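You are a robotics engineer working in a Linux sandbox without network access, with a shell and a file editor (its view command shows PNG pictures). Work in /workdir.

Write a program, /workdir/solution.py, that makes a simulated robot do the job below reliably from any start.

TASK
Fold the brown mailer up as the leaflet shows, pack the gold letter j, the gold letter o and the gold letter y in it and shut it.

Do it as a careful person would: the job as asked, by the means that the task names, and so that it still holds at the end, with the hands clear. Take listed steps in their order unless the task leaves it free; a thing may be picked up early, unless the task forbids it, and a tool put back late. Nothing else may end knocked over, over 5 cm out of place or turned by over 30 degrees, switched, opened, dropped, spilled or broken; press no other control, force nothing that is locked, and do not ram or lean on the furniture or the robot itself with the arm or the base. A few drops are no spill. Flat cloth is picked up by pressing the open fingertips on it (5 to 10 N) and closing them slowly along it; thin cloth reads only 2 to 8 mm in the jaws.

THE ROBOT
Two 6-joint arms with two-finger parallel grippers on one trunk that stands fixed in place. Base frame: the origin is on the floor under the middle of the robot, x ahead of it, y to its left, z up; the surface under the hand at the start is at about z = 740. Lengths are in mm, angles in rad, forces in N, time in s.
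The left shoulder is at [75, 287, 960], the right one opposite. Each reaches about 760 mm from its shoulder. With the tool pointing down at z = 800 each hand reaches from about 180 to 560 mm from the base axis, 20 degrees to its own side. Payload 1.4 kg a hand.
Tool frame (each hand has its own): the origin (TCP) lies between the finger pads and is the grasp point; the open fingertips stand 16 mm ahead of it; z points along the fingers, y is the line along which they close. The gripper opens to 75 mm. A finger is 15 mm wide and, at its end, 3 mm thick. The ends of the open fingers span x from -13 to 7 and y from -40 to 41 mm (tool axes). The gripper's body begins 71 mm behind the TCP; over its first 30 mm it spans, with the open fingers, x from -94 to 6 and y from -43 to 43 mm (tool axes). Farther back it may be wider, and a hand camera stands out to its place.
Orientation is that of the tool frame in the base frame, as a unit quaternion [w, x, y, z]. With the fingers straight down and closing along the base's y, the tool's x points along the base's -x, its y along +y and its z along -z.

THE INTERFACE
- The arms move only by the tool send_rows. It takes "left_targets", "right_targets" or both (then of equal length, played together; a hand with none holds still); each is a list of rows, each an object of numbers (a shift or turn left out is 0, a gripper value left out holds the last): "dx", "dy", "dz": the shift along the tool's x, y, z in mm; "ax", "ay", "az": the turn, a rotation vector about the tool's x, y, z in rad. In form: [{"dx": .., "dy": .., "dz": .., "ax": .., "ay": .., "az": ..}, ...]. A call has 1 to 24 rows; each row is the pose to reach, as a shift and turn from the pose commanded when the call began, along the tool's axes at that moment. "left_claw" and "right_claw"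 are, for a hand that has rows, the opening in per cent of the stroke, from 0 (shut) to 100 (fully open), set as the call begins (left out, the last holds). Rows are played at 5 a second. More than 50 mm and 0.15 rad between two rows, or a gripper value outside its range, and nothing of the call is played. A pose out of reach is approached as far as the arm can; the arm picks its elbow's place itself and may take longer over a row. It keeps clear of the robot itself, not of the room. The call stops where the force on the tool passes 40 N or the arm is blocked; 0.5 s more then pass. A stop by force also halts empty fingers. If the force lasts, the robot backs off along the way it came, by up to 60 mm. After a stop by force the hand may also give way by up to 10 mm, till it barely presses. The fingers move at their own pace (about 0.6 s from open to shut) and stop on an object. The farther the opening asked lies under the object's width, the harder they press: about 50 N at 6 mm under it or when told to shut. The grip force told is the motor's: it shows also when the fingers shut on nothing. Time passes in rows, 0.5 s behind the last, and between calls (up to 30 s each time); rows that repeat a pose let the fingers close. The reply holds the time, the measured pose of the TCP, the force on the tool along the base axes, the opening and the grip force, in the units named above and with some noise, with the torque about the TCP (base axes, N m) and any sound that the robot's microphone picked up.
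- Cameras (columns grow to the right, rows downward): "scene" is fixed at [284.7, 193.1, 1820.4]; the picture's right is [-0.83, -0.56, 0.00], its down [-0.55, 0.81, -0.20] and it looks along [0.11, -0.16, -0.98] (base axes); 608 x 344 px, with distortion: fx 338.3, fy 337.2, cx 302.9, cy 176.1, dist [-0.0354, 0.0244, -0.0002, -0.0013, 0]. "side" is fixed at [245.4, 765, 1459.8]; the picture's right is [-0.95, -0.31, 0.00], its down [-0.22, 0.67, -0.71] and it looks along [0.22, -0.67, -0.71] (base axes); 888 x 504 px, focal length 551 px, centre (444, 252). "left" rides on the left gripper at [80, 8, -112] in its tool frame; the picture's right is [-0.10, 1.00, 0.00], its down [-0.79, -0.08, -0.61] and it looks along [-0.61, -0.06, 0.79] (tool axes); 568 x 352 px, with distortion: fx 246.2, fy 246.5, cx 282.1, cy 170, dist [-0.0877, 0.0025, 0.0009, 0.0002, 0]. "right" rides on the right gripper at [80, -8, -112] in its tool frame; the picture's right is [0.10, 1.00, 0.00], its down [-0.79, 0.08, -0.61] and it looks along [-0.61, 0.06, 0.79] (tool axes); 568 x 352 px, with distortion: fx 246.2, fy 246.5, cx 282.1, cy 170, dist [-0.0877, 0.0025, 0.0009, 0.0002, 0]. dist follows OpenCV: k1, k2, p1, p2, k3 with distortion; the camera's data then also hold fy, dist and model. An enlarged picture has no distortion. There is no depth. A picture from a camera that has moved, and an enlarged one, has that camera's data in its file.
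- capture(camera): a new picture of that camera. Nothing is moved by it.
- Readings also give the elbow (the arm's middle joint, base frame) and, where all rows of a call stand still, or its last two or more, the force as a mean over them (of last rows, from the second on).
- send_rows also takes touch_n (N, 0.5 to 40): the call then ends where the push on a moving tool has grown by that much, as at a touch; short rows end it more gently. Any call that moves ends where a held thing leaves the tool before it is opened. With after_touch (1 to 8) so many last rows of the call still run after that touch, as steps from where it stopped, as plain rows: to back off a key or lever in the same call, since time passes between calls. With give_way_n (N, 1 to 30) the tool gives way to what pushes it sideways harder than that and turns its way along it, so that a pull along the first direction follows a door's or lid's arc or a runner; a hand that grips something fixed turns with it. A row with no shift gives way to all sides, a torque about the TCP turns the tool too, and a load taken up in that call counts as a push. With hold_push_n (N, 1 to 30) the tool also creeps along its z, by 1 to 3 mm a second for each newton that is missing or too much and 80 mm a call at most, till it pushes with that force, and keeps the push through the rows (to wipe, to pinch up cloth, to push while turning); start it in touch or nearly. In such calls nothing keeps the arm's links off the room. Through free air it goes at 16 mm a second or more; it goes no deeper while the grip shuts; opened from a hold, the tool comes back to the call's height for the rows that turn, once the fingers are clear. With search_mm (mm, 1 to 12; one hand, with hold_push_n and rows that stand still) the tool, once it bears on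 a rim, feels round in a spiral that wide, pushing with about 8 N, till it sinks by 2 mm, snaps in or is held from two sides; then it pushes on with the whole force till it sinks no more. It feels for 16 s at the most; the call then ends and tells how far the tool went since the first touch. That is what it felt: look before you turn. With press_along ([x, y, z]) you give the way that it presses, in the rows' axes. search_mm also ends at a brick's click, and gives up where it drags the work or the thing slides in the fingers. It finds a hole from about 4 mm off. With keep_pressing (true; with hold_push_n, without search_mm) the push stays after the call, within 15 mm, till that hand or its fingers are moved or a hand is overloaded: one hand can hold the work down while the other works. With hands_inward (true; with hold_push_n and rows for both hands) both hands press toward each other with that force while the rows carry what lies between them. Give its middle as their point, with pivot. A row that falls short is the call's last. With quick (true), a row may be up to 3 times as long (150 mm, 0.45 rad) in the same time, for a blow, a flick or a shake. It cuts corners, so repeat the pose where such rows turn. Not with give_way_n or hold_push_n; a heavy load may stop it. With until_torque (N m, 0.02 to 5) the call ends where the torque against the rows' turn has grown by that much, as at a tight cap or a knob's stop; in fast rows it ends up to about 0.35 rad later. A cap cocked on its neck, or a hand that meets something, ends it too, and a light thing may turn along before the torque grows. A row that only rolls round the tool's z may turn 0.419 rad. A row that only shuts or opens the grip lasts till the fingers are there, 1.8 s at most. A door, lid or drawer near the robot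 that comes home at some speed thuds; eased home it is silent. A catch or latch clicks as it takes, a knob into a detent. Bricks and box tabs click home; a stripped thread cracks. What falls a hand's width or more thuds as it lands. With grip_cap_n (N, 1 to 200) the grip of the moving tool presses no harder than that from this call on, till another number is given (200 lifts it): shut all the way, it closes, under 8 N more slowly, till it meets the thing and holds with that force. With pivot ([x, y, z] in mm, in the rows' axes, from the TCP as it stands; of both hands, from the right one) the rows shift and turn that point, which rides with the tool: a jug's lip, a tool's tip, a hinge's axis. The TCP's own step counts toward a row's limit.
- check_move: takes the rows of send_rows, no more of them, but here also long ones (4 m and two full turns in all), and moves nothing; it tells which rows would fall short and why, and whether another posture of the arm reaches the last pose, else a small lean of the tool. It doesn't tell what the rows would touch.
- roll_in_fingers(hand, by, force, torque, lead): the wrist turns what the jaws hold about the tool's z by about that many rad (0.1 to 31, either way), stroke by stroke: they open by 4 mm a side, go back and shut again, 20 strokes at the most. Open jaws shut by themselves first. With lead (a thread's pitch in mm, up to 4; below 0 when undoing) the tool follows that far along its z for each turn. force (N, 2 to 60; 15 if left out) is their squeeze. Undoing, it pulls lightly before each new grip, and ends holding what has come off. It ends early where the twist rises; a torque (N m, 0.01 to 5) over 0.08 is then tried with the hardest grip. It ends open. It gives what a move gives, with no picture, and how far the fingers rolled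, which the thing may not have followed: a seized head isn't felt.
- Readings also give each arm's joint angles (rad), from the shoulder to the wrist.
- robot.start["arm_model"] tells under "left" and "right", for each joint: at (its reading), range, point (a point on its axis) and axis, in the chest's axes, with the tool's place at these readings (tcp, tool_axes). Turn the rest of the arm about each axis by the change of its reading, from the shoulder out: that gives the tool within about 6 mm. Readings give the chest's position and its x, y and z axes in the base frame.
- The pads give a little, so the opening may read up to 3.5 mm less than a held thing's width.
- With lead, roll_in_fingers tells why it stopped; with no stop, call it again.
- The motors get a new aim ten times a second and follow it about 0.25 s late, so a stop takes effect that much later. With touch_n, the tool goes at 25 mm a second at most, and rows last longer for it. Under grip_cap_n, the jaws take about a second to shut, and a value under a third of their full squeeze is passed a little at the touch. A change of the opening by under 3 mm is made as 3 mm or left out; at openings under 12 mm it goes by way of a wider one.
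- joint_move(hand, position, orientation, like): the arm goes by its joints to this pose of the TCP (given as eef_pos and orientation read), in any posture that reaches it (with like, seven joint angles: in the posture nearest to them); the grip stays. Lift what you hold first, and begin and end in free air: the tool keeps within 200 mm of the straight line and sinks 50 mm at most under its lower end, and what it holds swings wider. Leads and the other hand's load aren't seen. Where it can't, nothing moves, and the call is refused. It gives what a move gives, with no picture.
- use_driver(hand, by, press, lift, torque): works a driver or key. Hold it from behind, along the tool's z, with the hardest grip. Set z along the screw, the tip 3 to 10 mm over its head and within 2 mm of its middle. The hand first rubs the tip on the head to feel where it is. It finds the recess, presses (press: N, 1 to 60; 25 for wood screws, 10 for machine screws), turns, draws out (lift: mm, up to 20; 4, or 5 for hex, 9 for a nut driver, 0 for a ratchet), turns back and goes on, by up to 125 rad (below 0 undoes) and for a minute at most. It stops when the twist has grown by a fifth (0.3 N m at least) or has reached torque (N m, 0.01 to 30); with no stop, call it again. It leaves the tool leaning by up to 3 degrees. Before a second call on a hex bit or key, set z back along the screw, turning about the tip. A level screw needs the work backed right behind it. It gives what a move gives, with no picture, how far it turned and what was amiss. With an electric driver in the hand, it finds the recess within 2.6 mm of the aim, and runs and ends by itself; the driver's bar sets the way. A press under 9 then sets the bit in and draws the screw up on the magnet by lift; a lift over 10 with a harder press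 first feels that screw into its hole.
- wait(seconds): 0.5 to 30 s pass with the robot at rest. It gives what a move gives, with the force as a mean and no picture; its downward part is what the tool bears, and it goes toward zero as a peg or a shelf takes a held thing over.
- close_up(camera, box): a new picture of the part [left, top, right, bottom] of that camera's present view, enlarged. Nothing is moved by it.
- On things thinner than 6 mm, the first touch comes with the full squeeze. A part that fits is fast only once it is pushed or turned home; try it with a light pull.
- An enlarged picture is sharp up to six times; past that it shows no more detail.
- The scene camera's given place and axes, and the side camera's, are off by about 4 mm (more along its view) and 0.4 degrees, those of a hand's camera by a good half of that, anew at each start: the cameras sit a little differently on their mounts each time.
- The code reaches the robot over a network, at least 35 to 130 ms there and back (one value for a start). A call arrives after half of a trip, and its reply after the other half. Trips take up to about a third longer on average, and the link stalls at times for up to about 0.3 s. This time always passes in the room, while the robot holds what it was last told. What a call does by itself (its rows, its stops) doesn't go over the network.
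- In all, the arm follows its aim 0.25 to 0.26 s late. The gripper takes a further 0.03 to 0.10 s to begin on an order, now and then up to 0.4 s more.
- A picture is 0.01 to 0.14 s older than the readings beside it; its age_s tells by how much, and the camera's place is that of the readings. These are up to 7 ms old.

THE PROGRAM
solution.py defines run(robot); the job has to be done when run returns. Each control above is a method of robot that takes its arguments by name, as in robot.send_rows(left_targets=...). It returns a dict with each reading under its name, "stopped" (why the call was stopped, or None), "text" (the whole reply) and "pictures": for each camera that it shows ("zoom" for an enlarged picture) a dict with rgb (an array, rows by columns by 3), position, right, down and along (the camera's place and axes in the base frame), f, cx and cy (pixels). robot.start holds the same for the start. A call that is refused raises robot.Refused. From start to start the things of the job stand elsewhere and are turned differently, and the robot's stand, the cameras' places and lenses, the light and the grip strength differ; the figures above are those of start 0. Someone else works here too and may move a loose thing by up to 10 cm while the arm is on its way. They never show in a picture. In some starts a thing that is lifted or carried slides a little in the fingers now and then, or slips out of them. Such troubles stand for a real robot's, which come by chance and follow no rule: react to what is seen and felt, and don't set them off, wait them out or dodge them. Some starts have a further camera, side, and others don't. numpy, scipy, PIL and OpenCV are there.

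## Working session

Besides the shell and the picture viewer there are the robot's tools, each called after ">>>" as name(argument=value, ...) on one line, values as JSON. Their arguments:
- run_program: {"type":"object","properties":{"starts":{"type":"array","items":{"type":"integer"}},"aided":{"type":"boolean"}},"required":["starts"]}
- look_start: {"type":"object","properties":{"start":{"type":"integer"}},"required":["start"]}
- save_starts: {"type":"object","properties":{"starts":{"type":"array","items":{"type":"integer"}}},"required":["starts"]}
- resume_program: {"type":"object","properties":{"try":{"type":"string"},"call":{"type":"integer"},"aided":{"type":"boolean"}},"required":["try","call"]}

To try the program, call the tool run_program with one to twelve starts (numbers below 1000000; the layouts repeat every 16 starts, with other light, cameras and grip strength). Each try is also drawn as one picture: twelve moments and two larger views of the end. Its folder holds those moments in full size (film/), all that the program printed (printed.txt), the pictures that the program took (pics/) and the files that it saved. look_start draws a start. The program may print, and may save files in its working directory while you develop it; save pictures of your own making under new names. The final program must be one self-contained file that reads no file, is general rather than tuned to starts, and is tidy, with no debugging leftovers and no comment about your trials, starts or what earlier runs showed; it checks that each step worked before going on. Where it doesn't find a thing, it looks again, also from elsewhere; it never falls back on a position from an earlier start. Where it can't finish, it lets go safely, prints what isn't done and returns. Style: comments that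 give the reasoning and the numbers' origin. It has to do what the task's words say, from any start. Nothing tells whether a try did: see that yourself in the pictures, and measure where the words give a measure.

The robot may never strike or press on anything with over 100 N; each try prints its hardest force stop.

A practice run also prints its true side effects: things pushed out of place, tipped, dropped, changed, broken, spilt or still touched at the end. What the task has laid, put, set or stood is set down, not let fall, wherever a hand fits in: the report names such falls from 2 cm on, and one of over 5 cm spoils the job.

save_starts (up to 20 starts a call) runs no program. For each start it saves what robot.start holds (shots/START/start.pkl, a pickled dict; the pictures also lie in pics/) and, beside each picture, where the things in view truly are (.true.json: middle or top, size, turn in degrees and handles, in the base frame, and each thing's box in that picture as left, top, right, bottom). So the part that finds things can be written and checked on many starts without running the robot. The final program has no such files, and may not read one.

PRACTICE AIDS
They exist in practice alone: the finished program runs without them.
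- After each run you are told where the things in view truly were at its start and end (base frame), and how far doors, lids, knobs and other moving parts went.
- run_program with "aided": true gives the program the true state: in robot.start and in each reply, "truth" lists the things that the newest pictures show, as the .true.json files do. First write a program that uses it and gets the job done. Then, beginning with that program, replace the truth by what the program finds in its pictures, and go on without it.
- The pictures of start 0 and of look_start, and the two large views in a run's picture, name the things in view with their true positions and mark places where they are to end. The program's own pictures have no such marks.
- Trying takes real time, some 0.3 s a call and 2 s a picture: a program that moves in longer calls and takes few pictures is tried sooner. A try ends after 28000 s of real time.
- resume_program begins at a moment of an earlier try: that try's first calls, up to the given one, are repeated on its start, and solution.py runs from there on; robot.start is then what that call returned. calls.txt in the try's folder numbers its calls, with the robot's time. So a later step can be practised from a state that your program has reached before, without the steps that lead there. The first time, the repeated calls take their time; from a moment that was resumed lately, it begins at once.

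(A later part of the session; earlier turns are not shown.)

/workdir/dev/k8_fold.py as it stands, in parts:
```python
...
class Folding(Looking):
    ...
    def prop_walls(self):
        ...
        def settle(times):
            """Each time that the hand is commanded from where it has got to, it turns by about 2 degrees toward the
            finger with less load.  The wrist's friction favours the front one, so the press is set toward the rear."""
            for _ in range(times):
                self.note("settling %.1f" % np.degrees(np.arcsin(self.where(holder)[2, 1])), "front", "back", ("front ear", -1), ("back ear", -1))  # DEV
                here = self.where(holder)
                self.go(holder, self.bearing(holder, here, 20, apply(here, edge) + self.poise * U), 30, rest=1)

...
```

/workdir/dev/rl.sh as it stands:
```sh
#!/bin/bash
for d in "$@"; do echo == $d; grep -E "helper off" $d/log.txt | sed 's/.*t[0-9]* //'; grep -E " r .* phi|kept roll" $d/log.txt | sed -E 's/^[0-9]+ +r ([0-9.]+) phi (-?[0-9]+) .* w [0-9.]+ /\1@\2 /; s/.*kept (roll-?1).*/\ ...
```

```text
truly, at the start (base frame, mm): brown mailer middle [385.0, 253.0, 741.0], turned -107.0 degrees; gold letter j middle [399.0, -76.0, 757.0], turned 93.0 degrees; brown mailer inside top [389.0, 252.0, 743.0], turned -107.0 degrees; gold letter o middle [487.0, -72.0, 757.0], turned 93.0 degrees; gold letter y middle [574.0, -67.0, 757.0], turned 93.0 degrees; brown mailer front wall middle [290.0, 281.0, 741.0], turned to 0.0 degrees (shut 90.0, open 0.0); brown mailer right front ear middle [256.0, 164.0, 741.0], turned to -0.0 degrees (shut 90.0, open 0.0); brown mailer right outer wall middle [345.0, 123.0, 741.0], turned to 0.0 degrees (shut 90.0, open 0.0); brown mailer left front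 ear middle [327.0, 398.0, 741.0], turned to -0.0 degrees (shut 90.0, open 0.0); brown mailer right wall top middle [333.0, 84.0, 741.0], turned to 0.0 degrees (shut 90.0, open 0.0); brown mailer back wall middle [480.0, 224.0, 741.0], turned to -0.0 degrees (shut 90.0, open 0.0); brown mailer left outer wall middle [425.0, 383.0, 741.0], turned to 0.0 degrees (shut 90.0, open 0.0); brown mailer right back ear middle [443.0, 107.0, 741.0], turned to 0.0 degrees (shut 90.0, open 0.0); brown mailer right inner wall middle [322.0, 45.0, 741.0], turned to 0.0 degrees (shut 90.0, open 0.0); brown mailer left wall top middle [437.0, 422.0, 741.0], turned to 0.0 degrees (shut 90.0, open 0.0); brown mailer left back ear middle [514.0, 341.0, 741.0], turned to 0.0 degrees (shut 90.0, open 0.0)
truly, at the end (base frame, mm): brown mailer middle [387.0, 151.0, 741.0], turned -91.0 degrees; gold letter j middle [399.0, -76.0, 757.0], turned 93.0 degrees; brown mailer inside top [391.0, 150.0, 743.0], turned -91.0 degrees; gold letter o middle [487.0, -72.0, 757.0], turned 93.0 degrees; gold letter y middle [574.0, -67.0, 757.0], turned 93.0 degrees; brown mailer left wall top middle [389.0, 246.0, 817.0], turned to 88.5 degrees (shut 90.0, open 0.0); brown mailer left front ear middle [354.0, 246.0, 778.0], turned to 89.5 degrees (shut 90.0, open 0.0); brown mailer left lid wing middle [454.0, 265.0, 876.0], turned to 0.1 degrees (shut 90.0, open 0.0); brown mailer left outer wall middle [389.0, 249.0, 779.0], turned to 89.6 degrees (shut 90.0, open 0.0); brown mailer left inner wall middle [389.0, 242.0, 780.0], turned to 90.9 degrees (shut 90.0, open 0.0); brown mailer left back ear middle [423.0, 245.0, 778.0], turned to 89.5 degrees (shut 90.0, open 0.0)
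truly, parts that move: brown mailer front wall turns from 90 (shut) to 0 (open) degrees: 0 at the start, 0 to 92.2 on the way, 89.2 at the end; brown mailer right front ear turns from 90 (shut) to 0 (open) degrees: -0 at the start, -0 to 171.4 on the way, 89.5 at the end; brown mailer right outer wall turns from 90 (shut) to 0 (open) degrees: 0 at the start, -0.1 to 90.4 on the way, 89.6 at the end; brown mailer left front ear turns from 90 (shut) to 0 (open) degrees: -0 at the start, -0 to 172 on the way, 89.5 at the end; brown mailer right wall top turns from 90 (shut) to 0 (open) degrees: 0 at the start, -1.5 to 98.1 on the way, 93 at the end; brown mailer back wall turns from 90 (shut) to 0 (open) degrees: -0 at the start, -0.1 to 89.2 on the way, 89.2 at the end; brown mailer left outer wall turns from 90 (shut) to 0 (open) degrees: 0 at the start, -0.1 to 91.4 on the way, 89.6 at the end; brown mailer right back ear turns from 90 (shut) to 0 (open) degrees: 0 at the start, 0 to 162.8 on the way, 89.5 at the end
Setback in raising front and back and locking the left wall: a wall has slipped from under a finger.
DONE 482 884.6

start 200: the program ran to its end; ended at 726 s after 400 calls; force stops 1, the hardest at 40 N; side effects: none; picture: runs/078_start200/film.png
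truly, at the start (base frame, mm): brown mailer middle [385.0, 253.0, 741.0], turned -107.0 degrees; gold letter j middle [399.0, -76.0, 757.0], turned 93.0 degrees; brown mailer inside top [389.0, 252.0, 743.0], turned -107.0 degrees; gold letter o middle [487.0, -72.0, 757.0], turned 93.0 degrees; gold letter y middle [574.0, -67.0, 757.0], turned 93.0 degrees; brown mailer front wall middle [290.0, 281.0, 741.0], turned to 0.0 degrees (shut 90.0, open 0.0); brown mailer back wall middle [480.0, 224.0, 741.0], turned to -0.0 degrees (shut 90.0, open 0.0); brown mailer right outer wall middle [345.0, 123.0, 741.0], turned to 0.0 degrees (shut 90.0, open 0.0); brown mailer right front ear middle [256.0, 164.0, 741.0], turned to -0.0 degrees (shut 90.0, open 0.0); brown mailer right back ear middle [443.0, 107.0, 741.0], turned to 0.0 degrees (shut 90.0, open 0.0); brown mailer right wall top middle [333.0, 84.0, 741.0], turned to 0.0 degrees (shut 90.0, open 0.0); brown mailer left outer wall middle [425.0, 383.0, 741.0], turned to 0.0 degrees (shut 90.0, open 0.0); brown mailer left front ear middle [327.0, 398.0, 741.0], turned to -0.0 degrees (shut 90.0, open 0.0); brown mailer left back ear middle [514.0, 341.0, 741.0], turned to 0.0 degrees (shut 90.0, open 0.0); brown mailer right inner wall middle [322.0, 45.0, 741.0], turned to 0.0 degrees (shut 90.0, open 0.0); brown mailer left wall top middle [437.0, 422.0, 741.0], turned to 0.0 degrees (shut 90.0, open 0.0)
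truly, at the end (base frame, mm): brown mailer middle [385.0, 147.0, 741.0], turned -90.0 degrees; gold letter j middle [399.0, -76.0, 757.0], turned 93.0 degrees; brown mailer inside top [389.0, 147.0, 743.0], turned -90.0 degrees; gold letter o middle [487.0, -72.0, 757.0], turned 93.0 degrees; gold letter y middle [574.0, -67.0, 757.0], turned 93.0 degrees; brown mailer left wall top middle [386.0, 243.0, 817.0], turned to 87.4 degrees (shut 90.0, open 0.0); brown mailer left front ear middle [352.0, 243.0, 778.0], turned to 89.5 degrees (shut 90.0, open 0.0); brown mailer left lid wing middle [450.0, 262.0, 876.0], turned to 0.2 degrees (shut 90.0, open 0.0); brown mailer left outer wall middle [386.0, 246.0, 779.0], turned to 89.6 degrees (shut 90.0, open 0.0); brown mailer left inner wall middle [386.0, 239.0, 780.0], turned to 92.1 degrees (shut 90.0, open 0.0); brown mailer left back ear middle [420.0, 242.0, 778.0], turned to 89.5 degrees (shut 90.0, open 0.0)
truly, parts that move: brown mailer front wall turns from 90 (shut) to 0 (open) degrees: 0 at the start, 0 to 92.2 on the way, 89.2 at the end; brown mailer back wall turns from 90 (shut) to 0 (open) degrees: -0 at the start, -0.1 to 89.2 on the way, 89.2 at the end; brown mailer right outer wall turns from 90 (shut) to 0 (open) degrees: 0 at the start, -1.1 to 90.4 on the way, 89.6 at the end; brown mailer right front ear turns from 90 (shut) to 0 (open) degrees: -0 at the start, -0 to 172 on the way, 89.5 at the end; brown mailer right back ear turns from 90 (shut) to 0 (open) degrees: 0 at the start, 0 to 171.8 on the way, 89.5 at the end; brown mailer right wall top turns from 90 (shut) to 0 (open) degrees: 0 at the start, -5.5 to 97.9 on the way, 93 at the end; brown mailer left outer wall turns from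 90 (shut) to 0 (open) degrees: 0 at the start, -0.1 to 92.6 on the way, 89.6 at the end; brown mailer left front ear turns from 90 (shut) to 0 (open) degrees: -0 at the start, -0 to 172 on the way, 89.5 at the end
DONE 400 726.3

start 204: the program ran to its end; ended at 833 s after 447 calls; force stops 1, the hardest at 40 N; side effects: none; picture: runs/078_start204/film.png
truly, at the start (base frame, mm): brown mailer middle [412.0, 170.0, 741.0], turned -68.0 degrees; gold letter j middle [549.0, -147.0, 757.0], turned -92.0 degrees; brown mailer inside top [416.0, 171.0, 743.0], turned -68.0 degrees; gold letter o middle [462.0, -144.0, 757.0], turned -92.0 degrees; gold letter y middle [374.0, -140.0, 757.0], turned -92.0 degrees; brown mailer front wall middle [321.0, 132.0, 741.0], turned to 0.0 degrees (shut 90.0, open 0.0); brown mailer right front ear middle [369.0, 19.0, 741.0], turned to -0.0 degrees (shut 90.0, open 0.0); brown mailer left front ear middle [275.0, 246.0, 741.0], turned to -0.0 degrees (shut 90.0, open 0.0); brown mailer right outer wall middle [464.0, 44.0, 741.0], turned to 0.0 degrees (shut 90.0, open 0.0); brown mailer left outer wall middle [360.0, 296.0, 741.0], turned to 0.0 degrees (shut 90.0, open 0.0); brown mailer right wall top middle [480.0, 6.0, 741.0], turned to 0.0 degrees (shut 90.0, open 0.0); brown mailer back wall middle [504.0, 208.0, 741.0], turned to -0.0 degrees (shut 90.0, open 0.0); brown mailer left wall top middle [345.0, 333.0, 741.0], turned to 0.0 degrees (shut 90.0, open 0.0); brown mailer right inner wall middle [495.0, -31.0, 741.0], turned to 0.0 degrees (shut 90.0, open 0.0); brown mailer right back ear middle [549.0, 94.0, 741.0], turned to 0.0 degrees (shut 90.0, open 0.0); brown mailer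 left back ear middle [456.0, 320.0, 741.0], turned to 0.0 degrees (shut 90.0, open 0.0)
truly, at the end (base frame, mm): brown mailer middle [381.0, 153.0, 742.0], turned -91.0 degrees; gold letter j middle [549.0, -147.0, 757.0], turned -92.0 degrees; brown mailer inside top [385.0, 152.0, 743.0], turned -91.0 degrees; gold letter o middle [462.0, -144.0, 757.0], turned -92.0 degrees; gold letter y middle [374.0, -140.0, 757.0], turned -92.0 degrees; brown mailer left wall top middle [382.0, 248.0, 816.0], turned to 91.6 degrees (shut 90.0, open 0.0); brown mailer left front ear middle [348.0, 248.0, 778.0], turned to 89.5 degrees (shut 90.0, open 0.0); brown mailer left lid wing middle [447.0, 267.0, 876.0], turned to 0.2 degrees (shut 90.0, open 0.0); brown mailer left outer wall middle [382.0, 251.0, 779.0], turned to 89.6 degrees (shut 90.0, open 0.0); brown mailer left inner wall middle [382.0, 244.0, 779.0], turned to 87.8 degrees (shut 90.0, open 0.0); brown mailer left back ear middle [417.0, 247.0, 778.0], turned to 89.5 degrees (shut 90.0, open 0.0)
truly, parts that move: brown mailer front wall turns from 90 (shut) to 0 (open) degrees: 0 at the start, -0.1 to 92.2 on the way, 89.2 at the end; brown mailer right front ear turns from 90 (shut) to 0 (open) degrees: -0 at the start, -0 to 171.8 on the way, 89.6 at the end; brown mailer left front ear turns from 90 (shut) to 0 (open) degrees: -0 at the start, -0 to 172 on the way, 89.5 at the end; brown mailer right outer wall turns from 90 (shut) to 0 (open) degrees: 0 at the start, -0.1 to 90.4 on the way, 89.7 at the end; brown mailer left outer wall turns from 90 (shut) to 0 (open) degrees: 0 at the start, -0.1 to 93 on the way, 89.6 at the end; brown mailer right wall top turns from 90 (shut) to 0 (open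) degrees: 0 at the start, -1.7 to 97.9 on the way, 94.9 at the end; brown mailer back wall turns from 90 (shut) to 0 (open) degrees: -0 at the start, -0.1 to 89.2 on the way, 89.2 at the end; brown mailer left wall top turns from 90 (shut) to 0 (open) degrees: 0 at the start, -0.8 to 96.4 on the way, 91.6 at the end
DONE 447 832.9

start 206: the program ran to its end; ended at 799 s after 437 calls; force stops 2, the hardest at 40 N; side effects: none; picture: runs/078_start206/film.png
truly, at the start (base frame, mm): brown mailer middle [394.0, 278.0, 741.0], turned -77.0 degrees; gold letter j middle [557.0, -138.0, 757.0], turned 165.0 degrees; brown mailer inside top [398.0, 278.0, 743.0], turned -77.0 degrees; gold letter o middle [580.0, -53.0, 757.0], turned 165.0 degrees; gold letter y middle [602.0, 32.0, 757.0], turned 165.0 degrees; brown mailer front wall middle [297.0, 256.0, 741.0], turned to 0.0 degrees (shut 90.0, open 0.0); brown mailer right front ear middle [325.0, 136.0, 741.0], turned to -0.0 degrees (shut 90.0, open 0.0); brown mailer right outer wall middle [424.0, 145.0, 741.0], turned to 0.0 degrees (shut 90.0, open 0.0); brown mailer left front ear middle [271.0, 376.0, 741.0], turned to -0.0 degrees (shut 90.0, open 0.0); brown mailer right wall top middle [433.0, 105.0, 741.0], turned to 0.0 degrees (shut 90.0, open 0.0); brown mailer back wall middle [490.0, 299.0, 741.0], turned to -0.0 degrees (shut 90.0, open 0.0); brown mailer left outer wall middle [364.0, 410.0, 741.0], turned to 0.0 degrees (shut 90.0, open 0.0); brown mailer right back ear middle [516.0, 179.0, 741.0], turned to 0.0 degrees (shut 90.0, open 0.0); brown mailer right inner wall middle [441.0, 66.0, 741.0], turned to 0.0 degrees (shut 90.0, open 0.0); brown mailer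 left wall top middle [355.0, 450.0, 741.0], turned to 0.0 degrees (shut 90.0, open 0.0); brown mailer left back ear middle [462.0, 419.0, 741.0], turned to 0.0 degrees (shut 90.0, open 0.0)
truly, at the end (base frame, mm): brown mailer middle [387.0, 141.0, 742.0], turned -92.0 degrees; gold letter j middle [557.0, -138.0, 757.0], turned 165.0 degrees; brown mailer inside top [391.0, 141.0, 743.0], turned -92.0 degrees; gold letter o middle [580.0, -53.0, 757.0], turned 165.0 degrees; gold letter y middle [602.0, 32.0, 757.0], turned 165.0 degrees; brown mailer left wall top middle [390.0, 236.0, 817.0], turned to 86.0 degrees (shut 90.0, open 0.0); brown mailer left front ear middle [355.0, 237.0, 778.0], turned to 89.5 degrees (shut 90.0, open 0.0); brown mailer left lid wing middle [455.0, 254.0, 876.0], turned to 0.1 degrees (shut 90.0, open 0.0); brown mailer left outer wall middle [390.0, 240.0, 779.0], turned to 89.6 degrees (shut 90.0, open 0.0); brown mailer left inner wall middle [390.0, 233.0, 780.0], turned to 93.5 degrees (shut 90.0, open 0.0); brown mailer left back ear middle [424.0, 235.0, 778.0], turned to 89.5 degrees (shut 90.0, open 0.0)
truly, parts that move: brown mailer front wall turns from 90 (shut) to 0 (open) degrees: 0 at the start, -0.1 to 92.2 on the way, 89.2 at the end; brown mailer right front ear turns from 90 (shut) to 0 (open) degrees: -0 at the start, -0 to 172 on the way, 89.6 at the end; brown mailer right outer wall turns from 90 (shut) to 0 (open) degrees: 0 at the start, -0.1 to 90.4 on the way, 89.7 at the end; brown mailer left front ear turns from 90 (shut) to 0 (open) degrees: -0 at the start, -0 to 172 on the way, 89.5 at the end; brown mailer right wall top turns from 90 (shut) to 0 (open) degrees: 0 at the start, -1.3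 to 94.9 on the way, 94.9 at the end; brown mailer back wall turns from 90 (shut) to 0 (open) degrees: -0 at the start, -0.1 to 89.1 on the way, 89.1 at the end; brown mailer left outer wall turns from 90 (shut) to 0 (open) degrees: 0 at the start, -0.1 to 93.2 on the way, 89.6 at the end; brown mailer right back ear turns from 90 (shut) to 0 (open) degrees: 0 at the start, 0 to 157.4 on the way, 89.6 at the end
DONE 437 799.2

start 231: the program ran to its end; ended at 874 s after 487 calls; force stops 2, the hardest at 40 N; side effects: none; picture: runs/078_start231/film.png
truly, at the start (base frame, mm): brown mailer middle [329.0, 171.0, 741.0], turned -90.0 degrees; gold letter j middle [317.0, -154.0, 757.0], turned 41.0 degrees; brown mailer inside top [333.0, 171.0, 743.0], turned -90.0 degrees; gold letter o middle [374.0, -220.0, 757.0], turned 41.0 degrees; gold letter y middle [433.0, -286.0, 757.0], turned 41.0 degrees; order board middle [374.0, -220.0, 744.0], turned 41.0 degrees; brown mailer right front ear middle [231.0, 48.0, 741.0], turned to -0.0 degrees (shut 90.0, open 0.0); brown mailer right inner wall middle [329.0, -46.0, 741.0], turned to 0.0 degrees (shut 90.0, open 0.0); brown mailer right outer wall middle [329.0, 35.0, 741.0], turned to 0.0 degrees (shut 90.0, open 0.0); brown mailer front wall middle [230.0, 171.0, 741.0], turned to 0.0 degrees (shut 90.0, open 0.0); brown mailer right wall top middle [329.0, -6.0, 741.0], turned to 0.0 degrees (shut 90.0, open 0.0); brown mailer right back ear middle [426.0, 48.0, 741.0], turned to 0.0 degrees (shut 90.0, open 0.0); brown mailer back wall middle [428.0, 171.0, 741.0], turned to -0.0 degrees (shut 90.0, open 0.0); brown mailer left front ear middle [231.0, 293.0, 741.0],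 turned to -0.0 degrees (shut 90.0, open 0.0); brown mailer left outer wall middle [328.0, 307.0, 741.0], turned to 0.0 degrees (shut 90.0, open 0.0); brown mailer left back ear middle [426.0, 293.0, 741.0], turned to 0.0 degrees (shut 90.0, open 0.0)
truly, at the end (base frame, mm): brown mailer middle [385.0, 144.0, 741.0], turned -89.0 degrees; gold letter j middle [317.0, -154.0, 757.0], turned 41.0 degrees; brown mailer inside top [389.0, 144.0, 743.0], turned -89.0 degrees; gold letter o middle [374.0, -220.0, 757.0], turned 41.0 degrees; gold letter y middle [433.0, -286.0, 757.0], turned 41.0 degrees; brown mailer left wall top middle [383.0, 239.0, 817.0], turned to 84.5 degrees (shut 90.0, open 0.0); brown mailer left lid wing middle [447.0, 260.0, 876.0], turned to 0.2 degrees (shut 90.0, open 0.0); brown mailer left front ear middle [349.0, 238.0, 778.0], turned to 89.6 degrees (shut 90.0, open 0.0); brown mailer left outer wall middle [383.0, 242.0, 779.0], turned to 89.7 degrees (shut 90.0, open 0.0); brown mailer left inner wall middle [383.0, 235.0, 780.0], turned to 95.0 degrees (shut 90.0, open 0.0); brown mailer left back ear middle [417.0, 239.0, 778.0], turned to 89.6 degrees (shut 90.0, open 0.0)
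truly, parts that move: brown mailer right front ear turns from 90 (shut) to 0 (open) degrees: -0 at the start, -0 to 172 on the way, 89.5 at the end; brown mailer right inner wall turns from 90 (shut) to 0 (open) degrees: 0 at the start, 0 to 111.2 on the way, 86.8 at the end; brown mailer right outer wall turns from 90 (shut) to 0 (open) degrees: 0 at the start, -0.1 to 90.4 on the way, 89.6 at the end; brown mailer front wall turns from 90 (shut) to 0 (open) degrees: 0 at the start, 0 to 92.2 on the way, 89.2 at the end; brown mailer right wall top turns from 90 (shut) to 0 (open) degrees: 0 at the start, -0.7 to 97.7 on the way, 92.6 at the end; brown mailer right back ear turns from 90 (shut) to 0 (open) degrees: 0 at the start, 0 to 171.5 on the way, 89.5 at the end; brown mailer back wall turns from 90 (shut) to 0 (open) degrees: -0 at the start, -0.7 to 89.2 on the way, 89.2 at the end; brown mailer left front ear turns from 90 (shut) to 0 (open) degrees: -0 at the start, -0 to 172 on the way, 89.6 at the end
DONE 487 874.4

start 242: the program ran to its end; ended at 813 s after 437 calls; force stops 1, the hardest at 40 N; side effects: none; picture: runs/078_start242/film.png
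truly, at the start (base frame, mm): brown mailer middle [335.0, 117.0, 741.0], turned -68.0 degrees; gold letter j middle [534.0, -303.0, 757.0], turned -117.0 degrees; brown mailer inside top [339.0, 119.0, 743.0], turned -68.0 degrees; gold letter o middle [456.0, -263.0, 757.0], turned -117.0 degrees; gold letter y middle [377.0, -223.0, 757.0], turned -117.0 degrees; order board middle [456.0, -263.0, 744.0], turned -117.0 degrees; brown mailer front wall middle [243.0, 80.0, 741.0], turned to 0.0 degrees (shut 90.0, open 0.0); brown mailer right inner wall middle [417.0, -84.0, 741.0], turned to 0.0 degrees (shut 90.0, open 0.0); brown mailer right wall top middle [402.0, -46.0, 741.0], turned to 0.0 degrees (shut 90.0, open 0.0); brown mailer right front ear middle [291.0, -33.0, 741.0], turned to -0.0 degrees (shut 90.0, open 0.0); brown mailer left front ear middle [198.0, 194.0, 741.0], turned to -0.0 degrees (shut 90.0, open 0.0); brown mailer right outer wall middle [386.0, -9.0, 741.0], turned to 0.0 degrees (shut 90.0, open 0.0); brown mailer left outer wall middle [284.0, 243.0, 741.0], turned to 0.0 degrees (shut 90.0, open 0.0); brown mailer back wall middle [427.0, 155.0, 741.0], turned to -0.0 degrees (shut 90.0, open 0.0); brown mailer left wall top middle [268.0, 281.0, 741.0], turned to 0.0 degrees (shut 90.0, open 0.0); brown mailer right back ear middle [472.0, 41.0, 741.0], turned to 0.0 degrees (shut 90.0, open 0.0)
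truly, at the end (base frame, mm): brown mailer middle [385.0, 147.0, 741.0], turned -90.0 degrees; gold letter j middle [534.0, -303.0, 757.0], turned -117.0 degrees; brown mailer inside top [389.0, 147.0, 743.0], turned -90.0 degrees; gold letter o middle [456.0, -263.0, 757.0], turned -117.0 degrees; gold letter y middle [377.0, -223.0, 757.0], turned -117.0 degrees; brown mailer left wall top middle [385.0, 242.0, 817.0], turned to 86.4 degrees (shut 90.0, open 0.0); brown mailer left lid wing middle [450.0, 262.0, 876.0], turned to 0.1 degrees (shut 90.0, open 0.0); brown mailer left front ear middle [351.0, 242.0, 778.0], turned to 89.5 degrees (shut 90.0, open 0.0); brown mailer left outer wall middle [385.0, 245.0, 779.0], turned to 89.6 degrees (shut 90.0, open 0.0); brown mailer left inner wall middle [385.0, 238.0, 780.0], turned to 93.1 degrees (shut 90.0, open 0.0); brown mailer left back ear middle [420.0, 242.0, 778.0], turned to 89.5 degrees (shut 90.0, open 0.0)
truly, parts that move: brown mailer front wall turns from 90 (shut) to 0 (open) degrees: 0 at the start, 0 to 92.2 on the way, 89.2 at the end; brown mailer right inner wall turns from 90 (shut) to 0 (open) degrees: 0 at the start, 0 to 135.6 on the way, 87 at the end; brown mailer right wall top turns from 90 (shut) to 0 (open) degrees: 0 at the start, -2.5 to 93.4 on the way, 92.4 at the end; brown mailer right front ear turns from 90 (shut) to 0 (open) degrees: -0 at the start, -0 to 172 on the way, 89.5 at the end; brown mailer left front ear turns from 90 (shut) to 0 (open) degrees: -0 at the start, -0 to 172 on the way, 89.5 at the end; brown mailer right outer wall turns from 90 (shut) to 0 (open) degrees: 0 at the start, -0.1 to 90.4 on the way, 89.6 at the end; brown mailer left outer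 wall turns from 90 (shut) to 0 (open) degrees: 0 at the start, -0.1 to 91.5 on the way, 89.6 at the end; brown mailer back wall turns from 90 (shut) to 0 (open) degrees: -0 at the start, -0.2 to 89.2 on the way, 89.2 at the end
DONE 437 813.0

start 249: the program ran to its end; ended at 747 s after 398 calls; force stops 1, the hardest at 40 N; side effects: none; picture: runs/078_start249/film.png
truly, at the start (base frame, mm): brown mailer middle [282.0, 52.0, 741.0], turned -106.0 degrees; gold letter j middle [532.0, -318.0, 757.0], turned -100.0 degrees; brown mailer inside top [285.0, 51.0, 743.0], turned -106.0 degrees; gold letter o middle [445.0, -302.0, 757.0], turned -100.0 degrees; gold letter y middle [359.0, -287.0, 757.0], turned -100.0 degrees; brown mailer right outer wall middle [244.0, -79.0, 741.0], turned to 0.0 degrees (shut 90.0, open 0.0); brown mailer back wall middle [377.0, 24.0, 741.0], turned to -0.0 degrees (shut 90.0, open 0.0); brown mailer front wall middle [187.0, 79.0, 741.0], turned to 0.0 degrees (shut 90.0, open 0.0); brown mailer right back ear middle [341.0, -93.0, 741.0], turned to 0.0 degrees (shut 90.0, open 0.0); brown mailer right front ear middle [154.0, -39.0, 741.0], turned to -0.0 degrees (shut 90.0, open 0.0); brown mailer right wall top middle [232.0, -118.0, 741.0], turned to 0.0 degrees (shut 90.0, open 0.0); brown mailer left outer wall middle [320.0, 182.0, 741.0], turned to 0.0 degrees (shut 90.0, open 0.0); brown mailer right inner wall middle [221.0, -157.0, 741.0], turned to 0.0 degrees (shut 90.0, open 0.0); brown mailer left back ear middle [410.0, 142.0, 741.0], turned to 0.0 degrees (shut 90.0, open 0.0); brown mailer left front ear middle [222.0, 197.0, 741.0], turned to -0.0 degrees (shut 90.0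, open 0.0); brown mailer lid middle [470.0, -3.0, 741.0], turned to -0.0 degrees (shut 90.0, open 0.0)
truly, at the end (base frame, mm): brown mailer middle [376.0, 143.0, 741.0], turned -92.0 degrees; gold letter j middle [532.0, -318.0, 757.0], turned -100.0 degrees; brown mailer inside top [380.0, 143.0, 743.0], turned -92.0 degrees; gold letter o middle [445.0, -302.0, 757.0], turned -100.0 degrees; gold letter y middle [359.0, -287.0, 757.0], turned -100.0 degrees; brown mailer left wall top middle [378.0, 238.0, 816.0], turned to 91.6 degrees (shut 90.0, open 0.0); brown mailer left front ear middle [344.0, 239.0, 778.0], turned to 89.5 degrees (shut 90.0, open 0.0); brown mailer left lid wing middle [443.0, 256.0, 876.0], turned to 0.1 degrees (shut 90.0, open 0.0); brown mailer left outer wall middle [378.0, 241.0, 779.0], turned to 89.6 degrees (shut 90.0, open 0.0); brown mailer left inner wall middle [378.0, 234.0, 779.0], turned to 87.9 degrees (shut 90.0, open 0.0); brown mailer left back ear middle [412.0, 237.0, 778.0], turned to 89.5 degrees (shut 90.0, open 0.0); order board middle [445.0, -302.0, 744.0], turned -100.0 degrees
truly, parts that move: brown mailer right outer wall turns from 90 (shut) to 0 (open) degrees: 0 at the start, -0.2 to 90.4 on the way, 89.6 at the end; brown mailer back wall turns from 90 (shut) to 0 (open) degrees: -0 at the start, -0.2 to 89.1 on the way, 89.1 at the end; brown mailer front wall turns from 90 (shut) to 0 (open) degrees: 0 at the start, -0.2 to 92.2 on the way, 89.2 at the end; brown mailer right back ear turns from 90 (shut) to 0 (open) degrees: 0 at the start, 0 to 171.8 on the way, 89.5 at the end; brown mailer right front ear turns from 90 (shut) to 0 (open) degrees: -0 at the start, -0 to 171.9 on the way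, 89.5 at the end; brown mailer right wall top turns from 90 (shut) to 0 (open) degrees: 0 at the start, -2.3 to 97.9 on the way, 93.5 at the end; brown mailer left outer wall turns from 90 (shut) to 0 (open) degrees: 0 at the start, -0.4 to 90.8 on the way, 89.6 at the end; brown mailer right inner wall turns from 90 (shut) to 0 (open) degrees: 0 at the start, 0 to 111.3 on the way, 85.9 at the end
DONE 398 747.3

start 251: the program ran to its end; ended at 879 s after 480 calls; force stops 3, the hardest at 40 N; side effects: none; picture: runs/078_start251/film.png
truly, at the start (base frame, mm): brown mailer middle [342.0, 130.0, 741.0], turned -72.0 degrees; gold letter j middle [621.0, -192.0, 757.0], turned -88.0 degrees; brown mailer inside top [345.0, 132.0, 743.0], turned -72.0 degrees; gold letter o middle [533.0, -194.0, 757.0], turned -88.0 degrees; gold letter y middle [445.0, -197.0, 757.0], turned -88.0 degrees; brown mailer front wall middle [248.0, 100.0, 741.0], turned to 0.0 degrees (shut 90.0, open 0.0); brown mailer right front ear middle [286.0, -16.0, 741.0], turned to -0.0 degrees (shut 90.0, open 0.0); brown mailer right outer wall middle [383.0, 1.0, 741.0], turned to 0.0 degrees (shut 90.0, open 0.0); brown mailer left front ear middle [211.0, 217.0, 741.0], turned to -0.0 degrees (shut 90.0, open 0.0); brown mailer right wall top middle [396.0, -38.0, 741.0], turned to 0.0 degrees (shut 90.0, open 0.0); brown mailer left outer wall middle [300.0, 260.0, 741.0], turned to 0.0 degrees (shut 90.0, open 0.0); brown mailer back wall middle [436.0, 161.0, 741.0], turned to -0.0 degrees (shut 90.0, open 0.0); brown mailer right inner wall middle [408.0, -76.0, 741.0], turned to 0.0 degrees (shut 90.0, open 0.0); brown mailer right back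 ear middle [472.0, 43.0, 741.0], turned to 0.0 degrees (shut 90.0, open 0.0); brown mailer left wall top middle [288.0, 299.0, 741.0], turned to 0.0 degrees (shut 90.0, open 0.0); brown mailer left back ear middle [397.0, 277.0, 741.0], turned to 0.0 degrees (shut 90.0, open 0.0)
truly, at the end (base frame, mm): brown mailer middle [384.0, 141.0, 741.0], turned -90.0 degrees; gold letter j middle [621.0, -192.0, 757.0], turned -88.0 degrees; brown mailer inside top [388.0, 141.0, 743.0], turned -90.0 degrees; gold letter o middle [533.0, -194.0, 757.0], turned -88.0 degrees; gold letter y middle [445.0, -197.0, 757.0], turned -88.0 degrees; brown mailer left wall top middle [384.0, 236.0, 817.0], turned to 85.0 degrees (shut 90.0, open 0.0); brown mailer left lid wing middle [448.0, 256.0, 876.0], turned to 0.1 degrees (shut 90.0, open 0.0); brown mailer left front ear middle [350.0, 236.0, 778.0], turned to 89.6 degrees (shut 90.0, open 0.0); brown mailer left outer wall middle [384.0, 240.0, 779.0], turned to 89.6 degrees (shut 90.0, open 0.0); brown mailer left inner wall middle [384.0, 232.0, 780.0], turned to 94.4 degrees (shut 90.0, open 0.0); brown mailer left back ear middle [418.0, 236.0, 778.0], turned to 89.6 degrees (shut 90.0, open 0.0)
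truly, parts that move: brown mailer front wall turns from 90 (shut) to 0 (open) degrees: 0 at the start, 0 to 92.2 on the way, 89.2 at the end; brown mailer right front ear turns from 90 (shut) to 0 (open) degrees: -0 at the start, -0 to 172 on the way, 89.5 at the end; brown mailer right outer wall turns from 90 (shut) to 0 (open) degrees: 0 at the start, -0.2 to 90.4 on the way, 89.6 at the end; brown mailer left front ear turns from 90 (shut) to 0 (open) degrees: -0 at the start, -0 to 172 on the way, 89.6 at the end; brown mailer right wall top turns from 90 (shut) to 0 (open) degrees: 0 at the start, -2.6 to 93.6 on the way, 92.5 at the end; brown mailer left outer wall turns from 90 (shut) to 0 (open) degrees: 0 at the start, -0.1 to 93.3 on the way, 89.6 at the end; brown mailer back wall turns from 90 (shut) to 0 (open) degrees: -0 at the start, -0.1 to 89.2 on the way, 89.2 at the end; brown mailer right inner wall turns from 90 (shut) to 0 (open) degrees: 0 at the start, 0 to 132 on the way, 86.9 at the end
Setback in raising front and back and locking the left wall: a pose was out of the right arm's reach.
DONE 480 878.7

start 255: the program ran to its end; ended at 822 s after 453 calls; force stops 2, the hardest at 40 N; side effects: none; picture: runs/078_start255/film.png
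truly, at the start (base frame, mm): brown mailer middle [365.0, 119.0, 741.0], turned -82.0 degrees; gold letter j middle [487.0, -324.0, 757.0], turned -130.0 degrees; brown mailer inside top [368.0, 120.0, 743.0], turned -82.0 degrees; gold letter o middle [420.0, -267.0, 757.0], turned -130.0 degrees; gold letter y middle [352.0, -211.0, 757.0], turned -130.0 degrees; brown mailer front wall middle [267.0, 105.0, 741.0], turned to 0.0 degrees (shut 90.0, open 0.0); brown mailer right front ear middle [286.0, -17.0, 741.0], turned to -0.0 degrees (shut 90.0, open 0.0); order board middle [420.0, -267.0, 744.0], turned -130.0 degrees; brown mailer right outer wall middle [384.0, -16.0, 741.0], turned to 0.0 degrees (shut 90.0, open 0.0); brown mailer right inner wall middle [396.0, -96.0, 741.0], turned to 0.0 degrees (shut 90.0, open 0.0); brown mailer right wall top middle [390.0, -56.0, 741.0], turned to 0.0 degrees (shut 90.0, open 0.0); brown mailer left front ear middle [250.0, 226.0, 741.0], turned to -0.0 degrees (shut 90.0, open 0.0); brown mailer back wall middle [463.0, 133.0, 741.0], turned to -0.0 degrees (shut 90.0, open 0.0); brown mailer left outer wall middle [345.0, 254.0, 741.0], turned to 0.0 degrees (shut 90.0, open 0.0); brown mailer right back ear middle [479.0, 12.0, 741.0], turned to 0.0 degrees (shut 90.0, open 0.0); brown mailer left wall top middle [339.0, 294.0, 741.0], turned to 0.0 degrees (shut 90.0, open 0.0)
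truly, at the end (base frame, mm): brown mailer middle [385.0, 146.0, 741.0], turned -91.0 degrees; gold letter j middle [487.0, -324.0, 757.0], turned -130.0 degrees; brown mailer inside top [389.0, 146.0, 743.0], turned -91.0 degrees; gold letter o middle [420.0, -267.0, 757.0], turned -130.0 degrees; gold letter y middle [352.0, -211.0, 757.0], turned -130.0 degrees; brown mailer left wall top middle [386.0, 241.0, 817.0], turned to 87.2 degrees (shut 90.0, open 0.0); brown mailer left front ear middle [352.0, 241.0, 778.0], turned to 89.5 degrees (shut 90.0, open 0.0); brown mailer left lid wing middle [450.0, 260.0, 876.0], turned to 0.1 degrees (shut 90.0, open 0.0); brown mailer left outer wall middle [386.0, 244.0, 779.0], turned to 89.6 degrees (shut 90.0, open 0.0); brown mailer left inner wall middle [386.0, 237.0, 780.0], turned to 92.2 degrees (shut 90.0, open 0.0); order board middle [420.0, -267.0, 744.0], turned -130.0 degrees; brown mailer left back ear middle [420.0, 241.0, 778.0], turned to 89.5 degrees (shut 90.0, open 0.0)
truly, parts that move: brown mailer front wall turns from 90 (shut) to 0 (open) degrees: 0 at the start, 0 to 92.2 on the way, 89.2 at the end; brown mailer right front ear turns from 90 (shut) to 0 (open) degrees: -0 at the start, -0 to 171.8 on the way, 89.5 at the end; brown mailer right outer wall turns from 90 (shut) to 0 (open) degrees: 0 at the start, -0.1 to 90.4 on the way, 89.6 at the end; brown mailer right inner wall turns from 90 (shut) to 0 (open) degrees: 0 at the start, 0 to 110.1 on the way, 86.2 at the end; brown mailer right wall top turns from 90 (shut) to 0 (open) degrees: 0 at the start, -0.7 to 97.9 on the way, 93.2 at the end; brown mailer left front ear turns from 90 (shut) to 0 (open) degrees: -0 at the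 start, -0 to 172 on the way, 89.5 at the end; brown mailer back wall turns from 90 (shut) to 0 (open) degrees: -0 at the start, -0.3 to 89.2 on the way, 89.2 at the end; brown mailer left outer wall turns from 90 (shut) to 0 (open) degrees: 0 at the start, -0.1 to 91.6 on the way, 89.6 at the end
Setback in raising front and back and locking the left wall: a wall has slipped from under a finger.
DONE 453 821.6
```

```bash
cd /workdir; for d in runs/078_*; do echo "== $(basename $d)"; grep -E "front up|settling|both held|helper off|  seen [0-9]+ [0-9]+|!!" $d/log.txt | sed -E 's/ F \[[^]]*\] w / w/; s/^[0-9]+ +//; s/box\[[^]]*\] //; s/settling/s/; s/ r \[ */[/; s/ l \[[^]]*\]//; s/\. +/ /g; s/R[fb]e=[0-9]+ ?//g' | cut -c1-230 | tr '\n' ';' | sed 's/;!!/\n!!/g'; echo; done
```

```text
== 078_start200
front up 7[1 -69 74.] w62.4 t0 F=92;s 4.5[1 -69 70.] w62.6 B=85;s 2.8[0 -70 69.] w62.4 B=85;s 2.3[-1 -69 69.] w62.6 B=85;s 1.5[-2 -70 70.] w68.4 B=85;s 1.1[-1 -71 70.] w68.4 B=85;both held 5 1.1[-1 -70 71.] w68.4 t0 B=85;helper off w30.2 t0 B=85 F=88 Lid=-0;seen 90 84 w30.2 ;
== 078_start204
front up 8[-1 -68 73.] w62.1 t0 F=92;s 4.2[-6 -69 67.] w62.1 B=87;s 1.9[-9 -69 66.] w61.8 B=87;s 1.3[-9 -69 66.] w61.9 B=87;s -0.1[-12 -69 67.] w68.8 B=87;s -0.5[-13 -70 67.] w69.2 B=87;both held 8 -0.5[-12 -70 68.] w69.2 t0 B=87;helper off w30.3 t0 F=86 B=87 Lid=-0;seen 87 84 w30.3 ;
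== 078_start206
front up 11[-2 -69 70.] w61.9 t0 F=92;s 4.2[-1 -70 65.] w61.9 B=86;s 2.8[-3 -69 65.] w61.8 B=86;s 1.5[-3 -70 64.] w61.8 B=86;s 0.0[-5 -70 66.] w68.5 B=86;s -0.3[-6 -71 66.] w68.8 B=86;both held 10 -0.2[-5 -71 66.] w68.8 t0 B=86;helper off w30.3 t0 F=87 B=86 Lid=-0;seen 94 85 w30.3 ;
== 078_start225
front up 8[-2 -68 73.] w62.1 t0 F=92;s 5.3[-0 -69 69.] w62.1 B=88;s 3.0[-2 -68 68.] w61.8 B=88;s 1.7[-2 -68 68.] w61.8 B=88;s 0.5[-3 -69 69.] w68.7 B=88;s -0.3[-3 -70 69.] w68.7 B=88;both held 7 -0.5[-3 -71 69.] w68.7 t0 B=88;helper off w30.0 t0 F=88 B=88 Lid=-0;seen 110 88 w30.0 ;
== 078_start228
front up 8[-0 -69 73.] w61.9 t0 F=92;s 4.7[1 -70 68.] w61.9 B=87;s 2.7[-2 -68 68.] w61.5 B=87;s 1.8[-2 -69 67.] w61.5 B=87;s 1.5[-0 -70 68.] w68.7 B=87;s 1.1[0 -70 68.] w68.9 B=87;both held 7 1.1[1 -72 68.] w68.9 t0 B=87;helper off w30.3 t0 B=87 F=90 Lid=-0;seen 95 87 w30.3 ;
== 078_start230
front up 7[-2 -68 74.] w62.1 t0 F=92;s 3.8[-2 -68 69.] w62.2 B=88;s 2.0[-5 -68 68.] w61.9 B=88;s 0.8[-5 -68 68.] w62.1 B=88;s -0.7[-9 -68 69.] w69.0 B=88;s -4.4[-16 -69 69.] w69.1 B=88;both held 18 -14.9[-50 -69 58.] w69.6 t0 F=51 B=88;helper off w30.2 t0 F=46 B=37 Lfe=89
!! retreat Setback('a wall has slipped from under a finger') ['build_left_wall', 'prop_walls', 'check_hold', 'expect'] t0 F=46 Ro=17 Li=20 Ri=19 B=37 Lfe=89 Lo=39;front up 7[4 -66 74.] w61.9 t0 F=92;s 5.6[3 -67 69.] w62.1 B=87;s 3.8[1 -66 68.] w61.8 B=87;s 2.5[1 -67 68.] w61.8 B=87;s 1.8[2 -68 69.] w68.6 B=87;s 1.2[3 -68 69.] w69.0 B=87;both held 6 1.1[3 -69 70.] w69.0 t0 B=87;helper off w30.2 t0 B=87 F=89 Lid=-0;seen 93 87 w30.2 ;
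== 078_start231
front up 10[-3 -68 71.] w61.7 t0 F=92;s 4.2[-1 -69 67.] w61.9 B=88;s 2.2[-4 -69 66.] w61.4 B=88;s 0.7[-5 -69 65.] w61.4 B=88;s -0.2[-6 -70 67.] w68.4 B=88;s -0.4[-6 -71 67.] w68.6 B=88;both held 9 -0.5[-6 -71 67.] w68.6 t0 B=88;helper off w30.0 t0 F=87 B=88 Lid=0;seen 87 87 w30.0 ;
== 078_start232
front up 8[-2 -68 74.] w61.8 t0 F=92;s 4.5[-1 -68 69.] w62.2 B=85;s 2.6[-4 -67 69.] w61.8 B=85;s 0.8[-4 -68 68.] w61.8 B=85;s -0.8[-10 -69 69.] w68.8 B=85;s -5.1[-19 -69 69.] w68.8 B=85 F=75;both held 16 -13.9[-46 -70 60.] w69.2 t0 F=53 B=85;helper off w30.3 t0 F=43 Lfe=90 B=35
!! retreat Setback('a wall has slipped from under a finger') ['build_left_wall', 'prop_walls', 'check_hold', 'expect'] t0 F=43 Ro=18 Li=19 Ri=19 Lfe=90 B=35 Lo=39;front up 7[7 -68 74.] w61.8 t0 F=92;s 6.0[4 -68 69.] w61.8 B=87;s 4.3[2 -67 68.] w61.4 B=87;s 3.1[2 -68 68.] w61.4 B=87;s 2.4[2 -69 69.] w68.5 B=87;s 1.3[3 -70 68.] w68.5 B=87;both held 7 1.1[3 -70 68.] w68.5 t0 B=87;helper off w30.3 t0 B=87 Lid=-0 F=89;seen 95 87 w30.3 ;
== 078_start242
front up 10[-1 -69 71.] w62.2 t0 F=92;s 4.5[0 -70 67.] w62.5 B=88;s 2.7[-2 -69 66.] w62.2 B=88;s 1.6[-2 -70 65.] w62.2 B=88;s 0.3[-4 -71 67.] w69.2 B=88;s 0.0[-4 -71 67.] w69.2 B=88;both held 9 -0.2[-4 -72 67.] w69.2 t0 B=88;helper off w30.3 t0 F=86 B=88 Lid=-0;seen 86 88 w30.3 ;
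== 078_start249
front up 8[-2 -68 73.] w61.9 t0 F=92;s 3.6[-4 -70 68.] w61.9 B=88;s 1.6[-6 -70 67.] w61.9 B=88;s 0.9[-7 -70 67.] w61.9 B=88;s -0.1[-8 -70 68.] w68.9 B=88;s -0.3[-8 -70 68.] w69.3 B=88;both held 7 -0.4[-8 -70 68.] w69.3 t0 B=88;helper off w30.4 t0 F=87 B=88 Lid=0;seen 86 91 w30.4 ;
== 078_start251
front up 8[-1 -68 73.] w61.9 t0 F=92;s 4.8[0 -69 68.] w61.9 B=88;s 2.9[-2 -69 67.] w61.9 B=88;s 1.6[-2 -70 67.] w61.9 B=88;s 0.0[-5 -70 69.] w68.6 B=88;s -0.5[-5 -70 69.] w68.9 B=88;both held 7 -0.8[-6 -71 69.] w68.9 t0 B=88;helper off w30.4 t0 F=85 B=88 Lid=0;seen 86 89 w30.4 
!! retreat Setback("a pose was out of the right arm's reach") ['build_left_wall', 'lift_off', 'go', 'move'] t0 Lt=88 Lfe=90 Li=91 Lo=90 Ro=17 Lbe=90 F=85;
== 078_start255
front up 10[-3 -67 71.] w62.1 t0 F=92;s 4.2[-3 -69 66.] w62.1 B=88;s 2.0[-6 -67 65.] w61.9 B=88;s 0.2[-7 -68 65.] w62.0 B=88;s -2.7[-14 -68 66.] w69.0 B=87;s -12.3[-43 -69 58.] w69.5 F=57 B=87;both held 26 -16.3[-57 -66 50.] w69.4 t0 F=51 B=87;helper off w30.3 t0 F=50 Lfe=89 B=37
!! retreat Setback('a wall has slipped from under a finger') ['build_left_wall', 'prop_walls', 'check_hold', 'expect'] t0 F=50 Ro=18 Li=20 Ri=19 Lfe=89 B=37 Lo=40;front up 10[1 -68 71.] w61.8 t0 F=91;s 5.3[2 -69 66.] w62.0 B=88;s 3.3[-0 -68 65.] w61.8 B=88;s 1.8[-0 -68 65.] w61.8 B=88;s 0.7[0 -69 66.] w68.6 B=88;s 0.2[0 -69 66.] w69.0 B=88;both held 10 0.3[1 -69 66.] w68.9 t0 B=88;helper off w30.3 t0 B=88 F=89 Lid=-0;seen 91 88 w30.3 ;
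```

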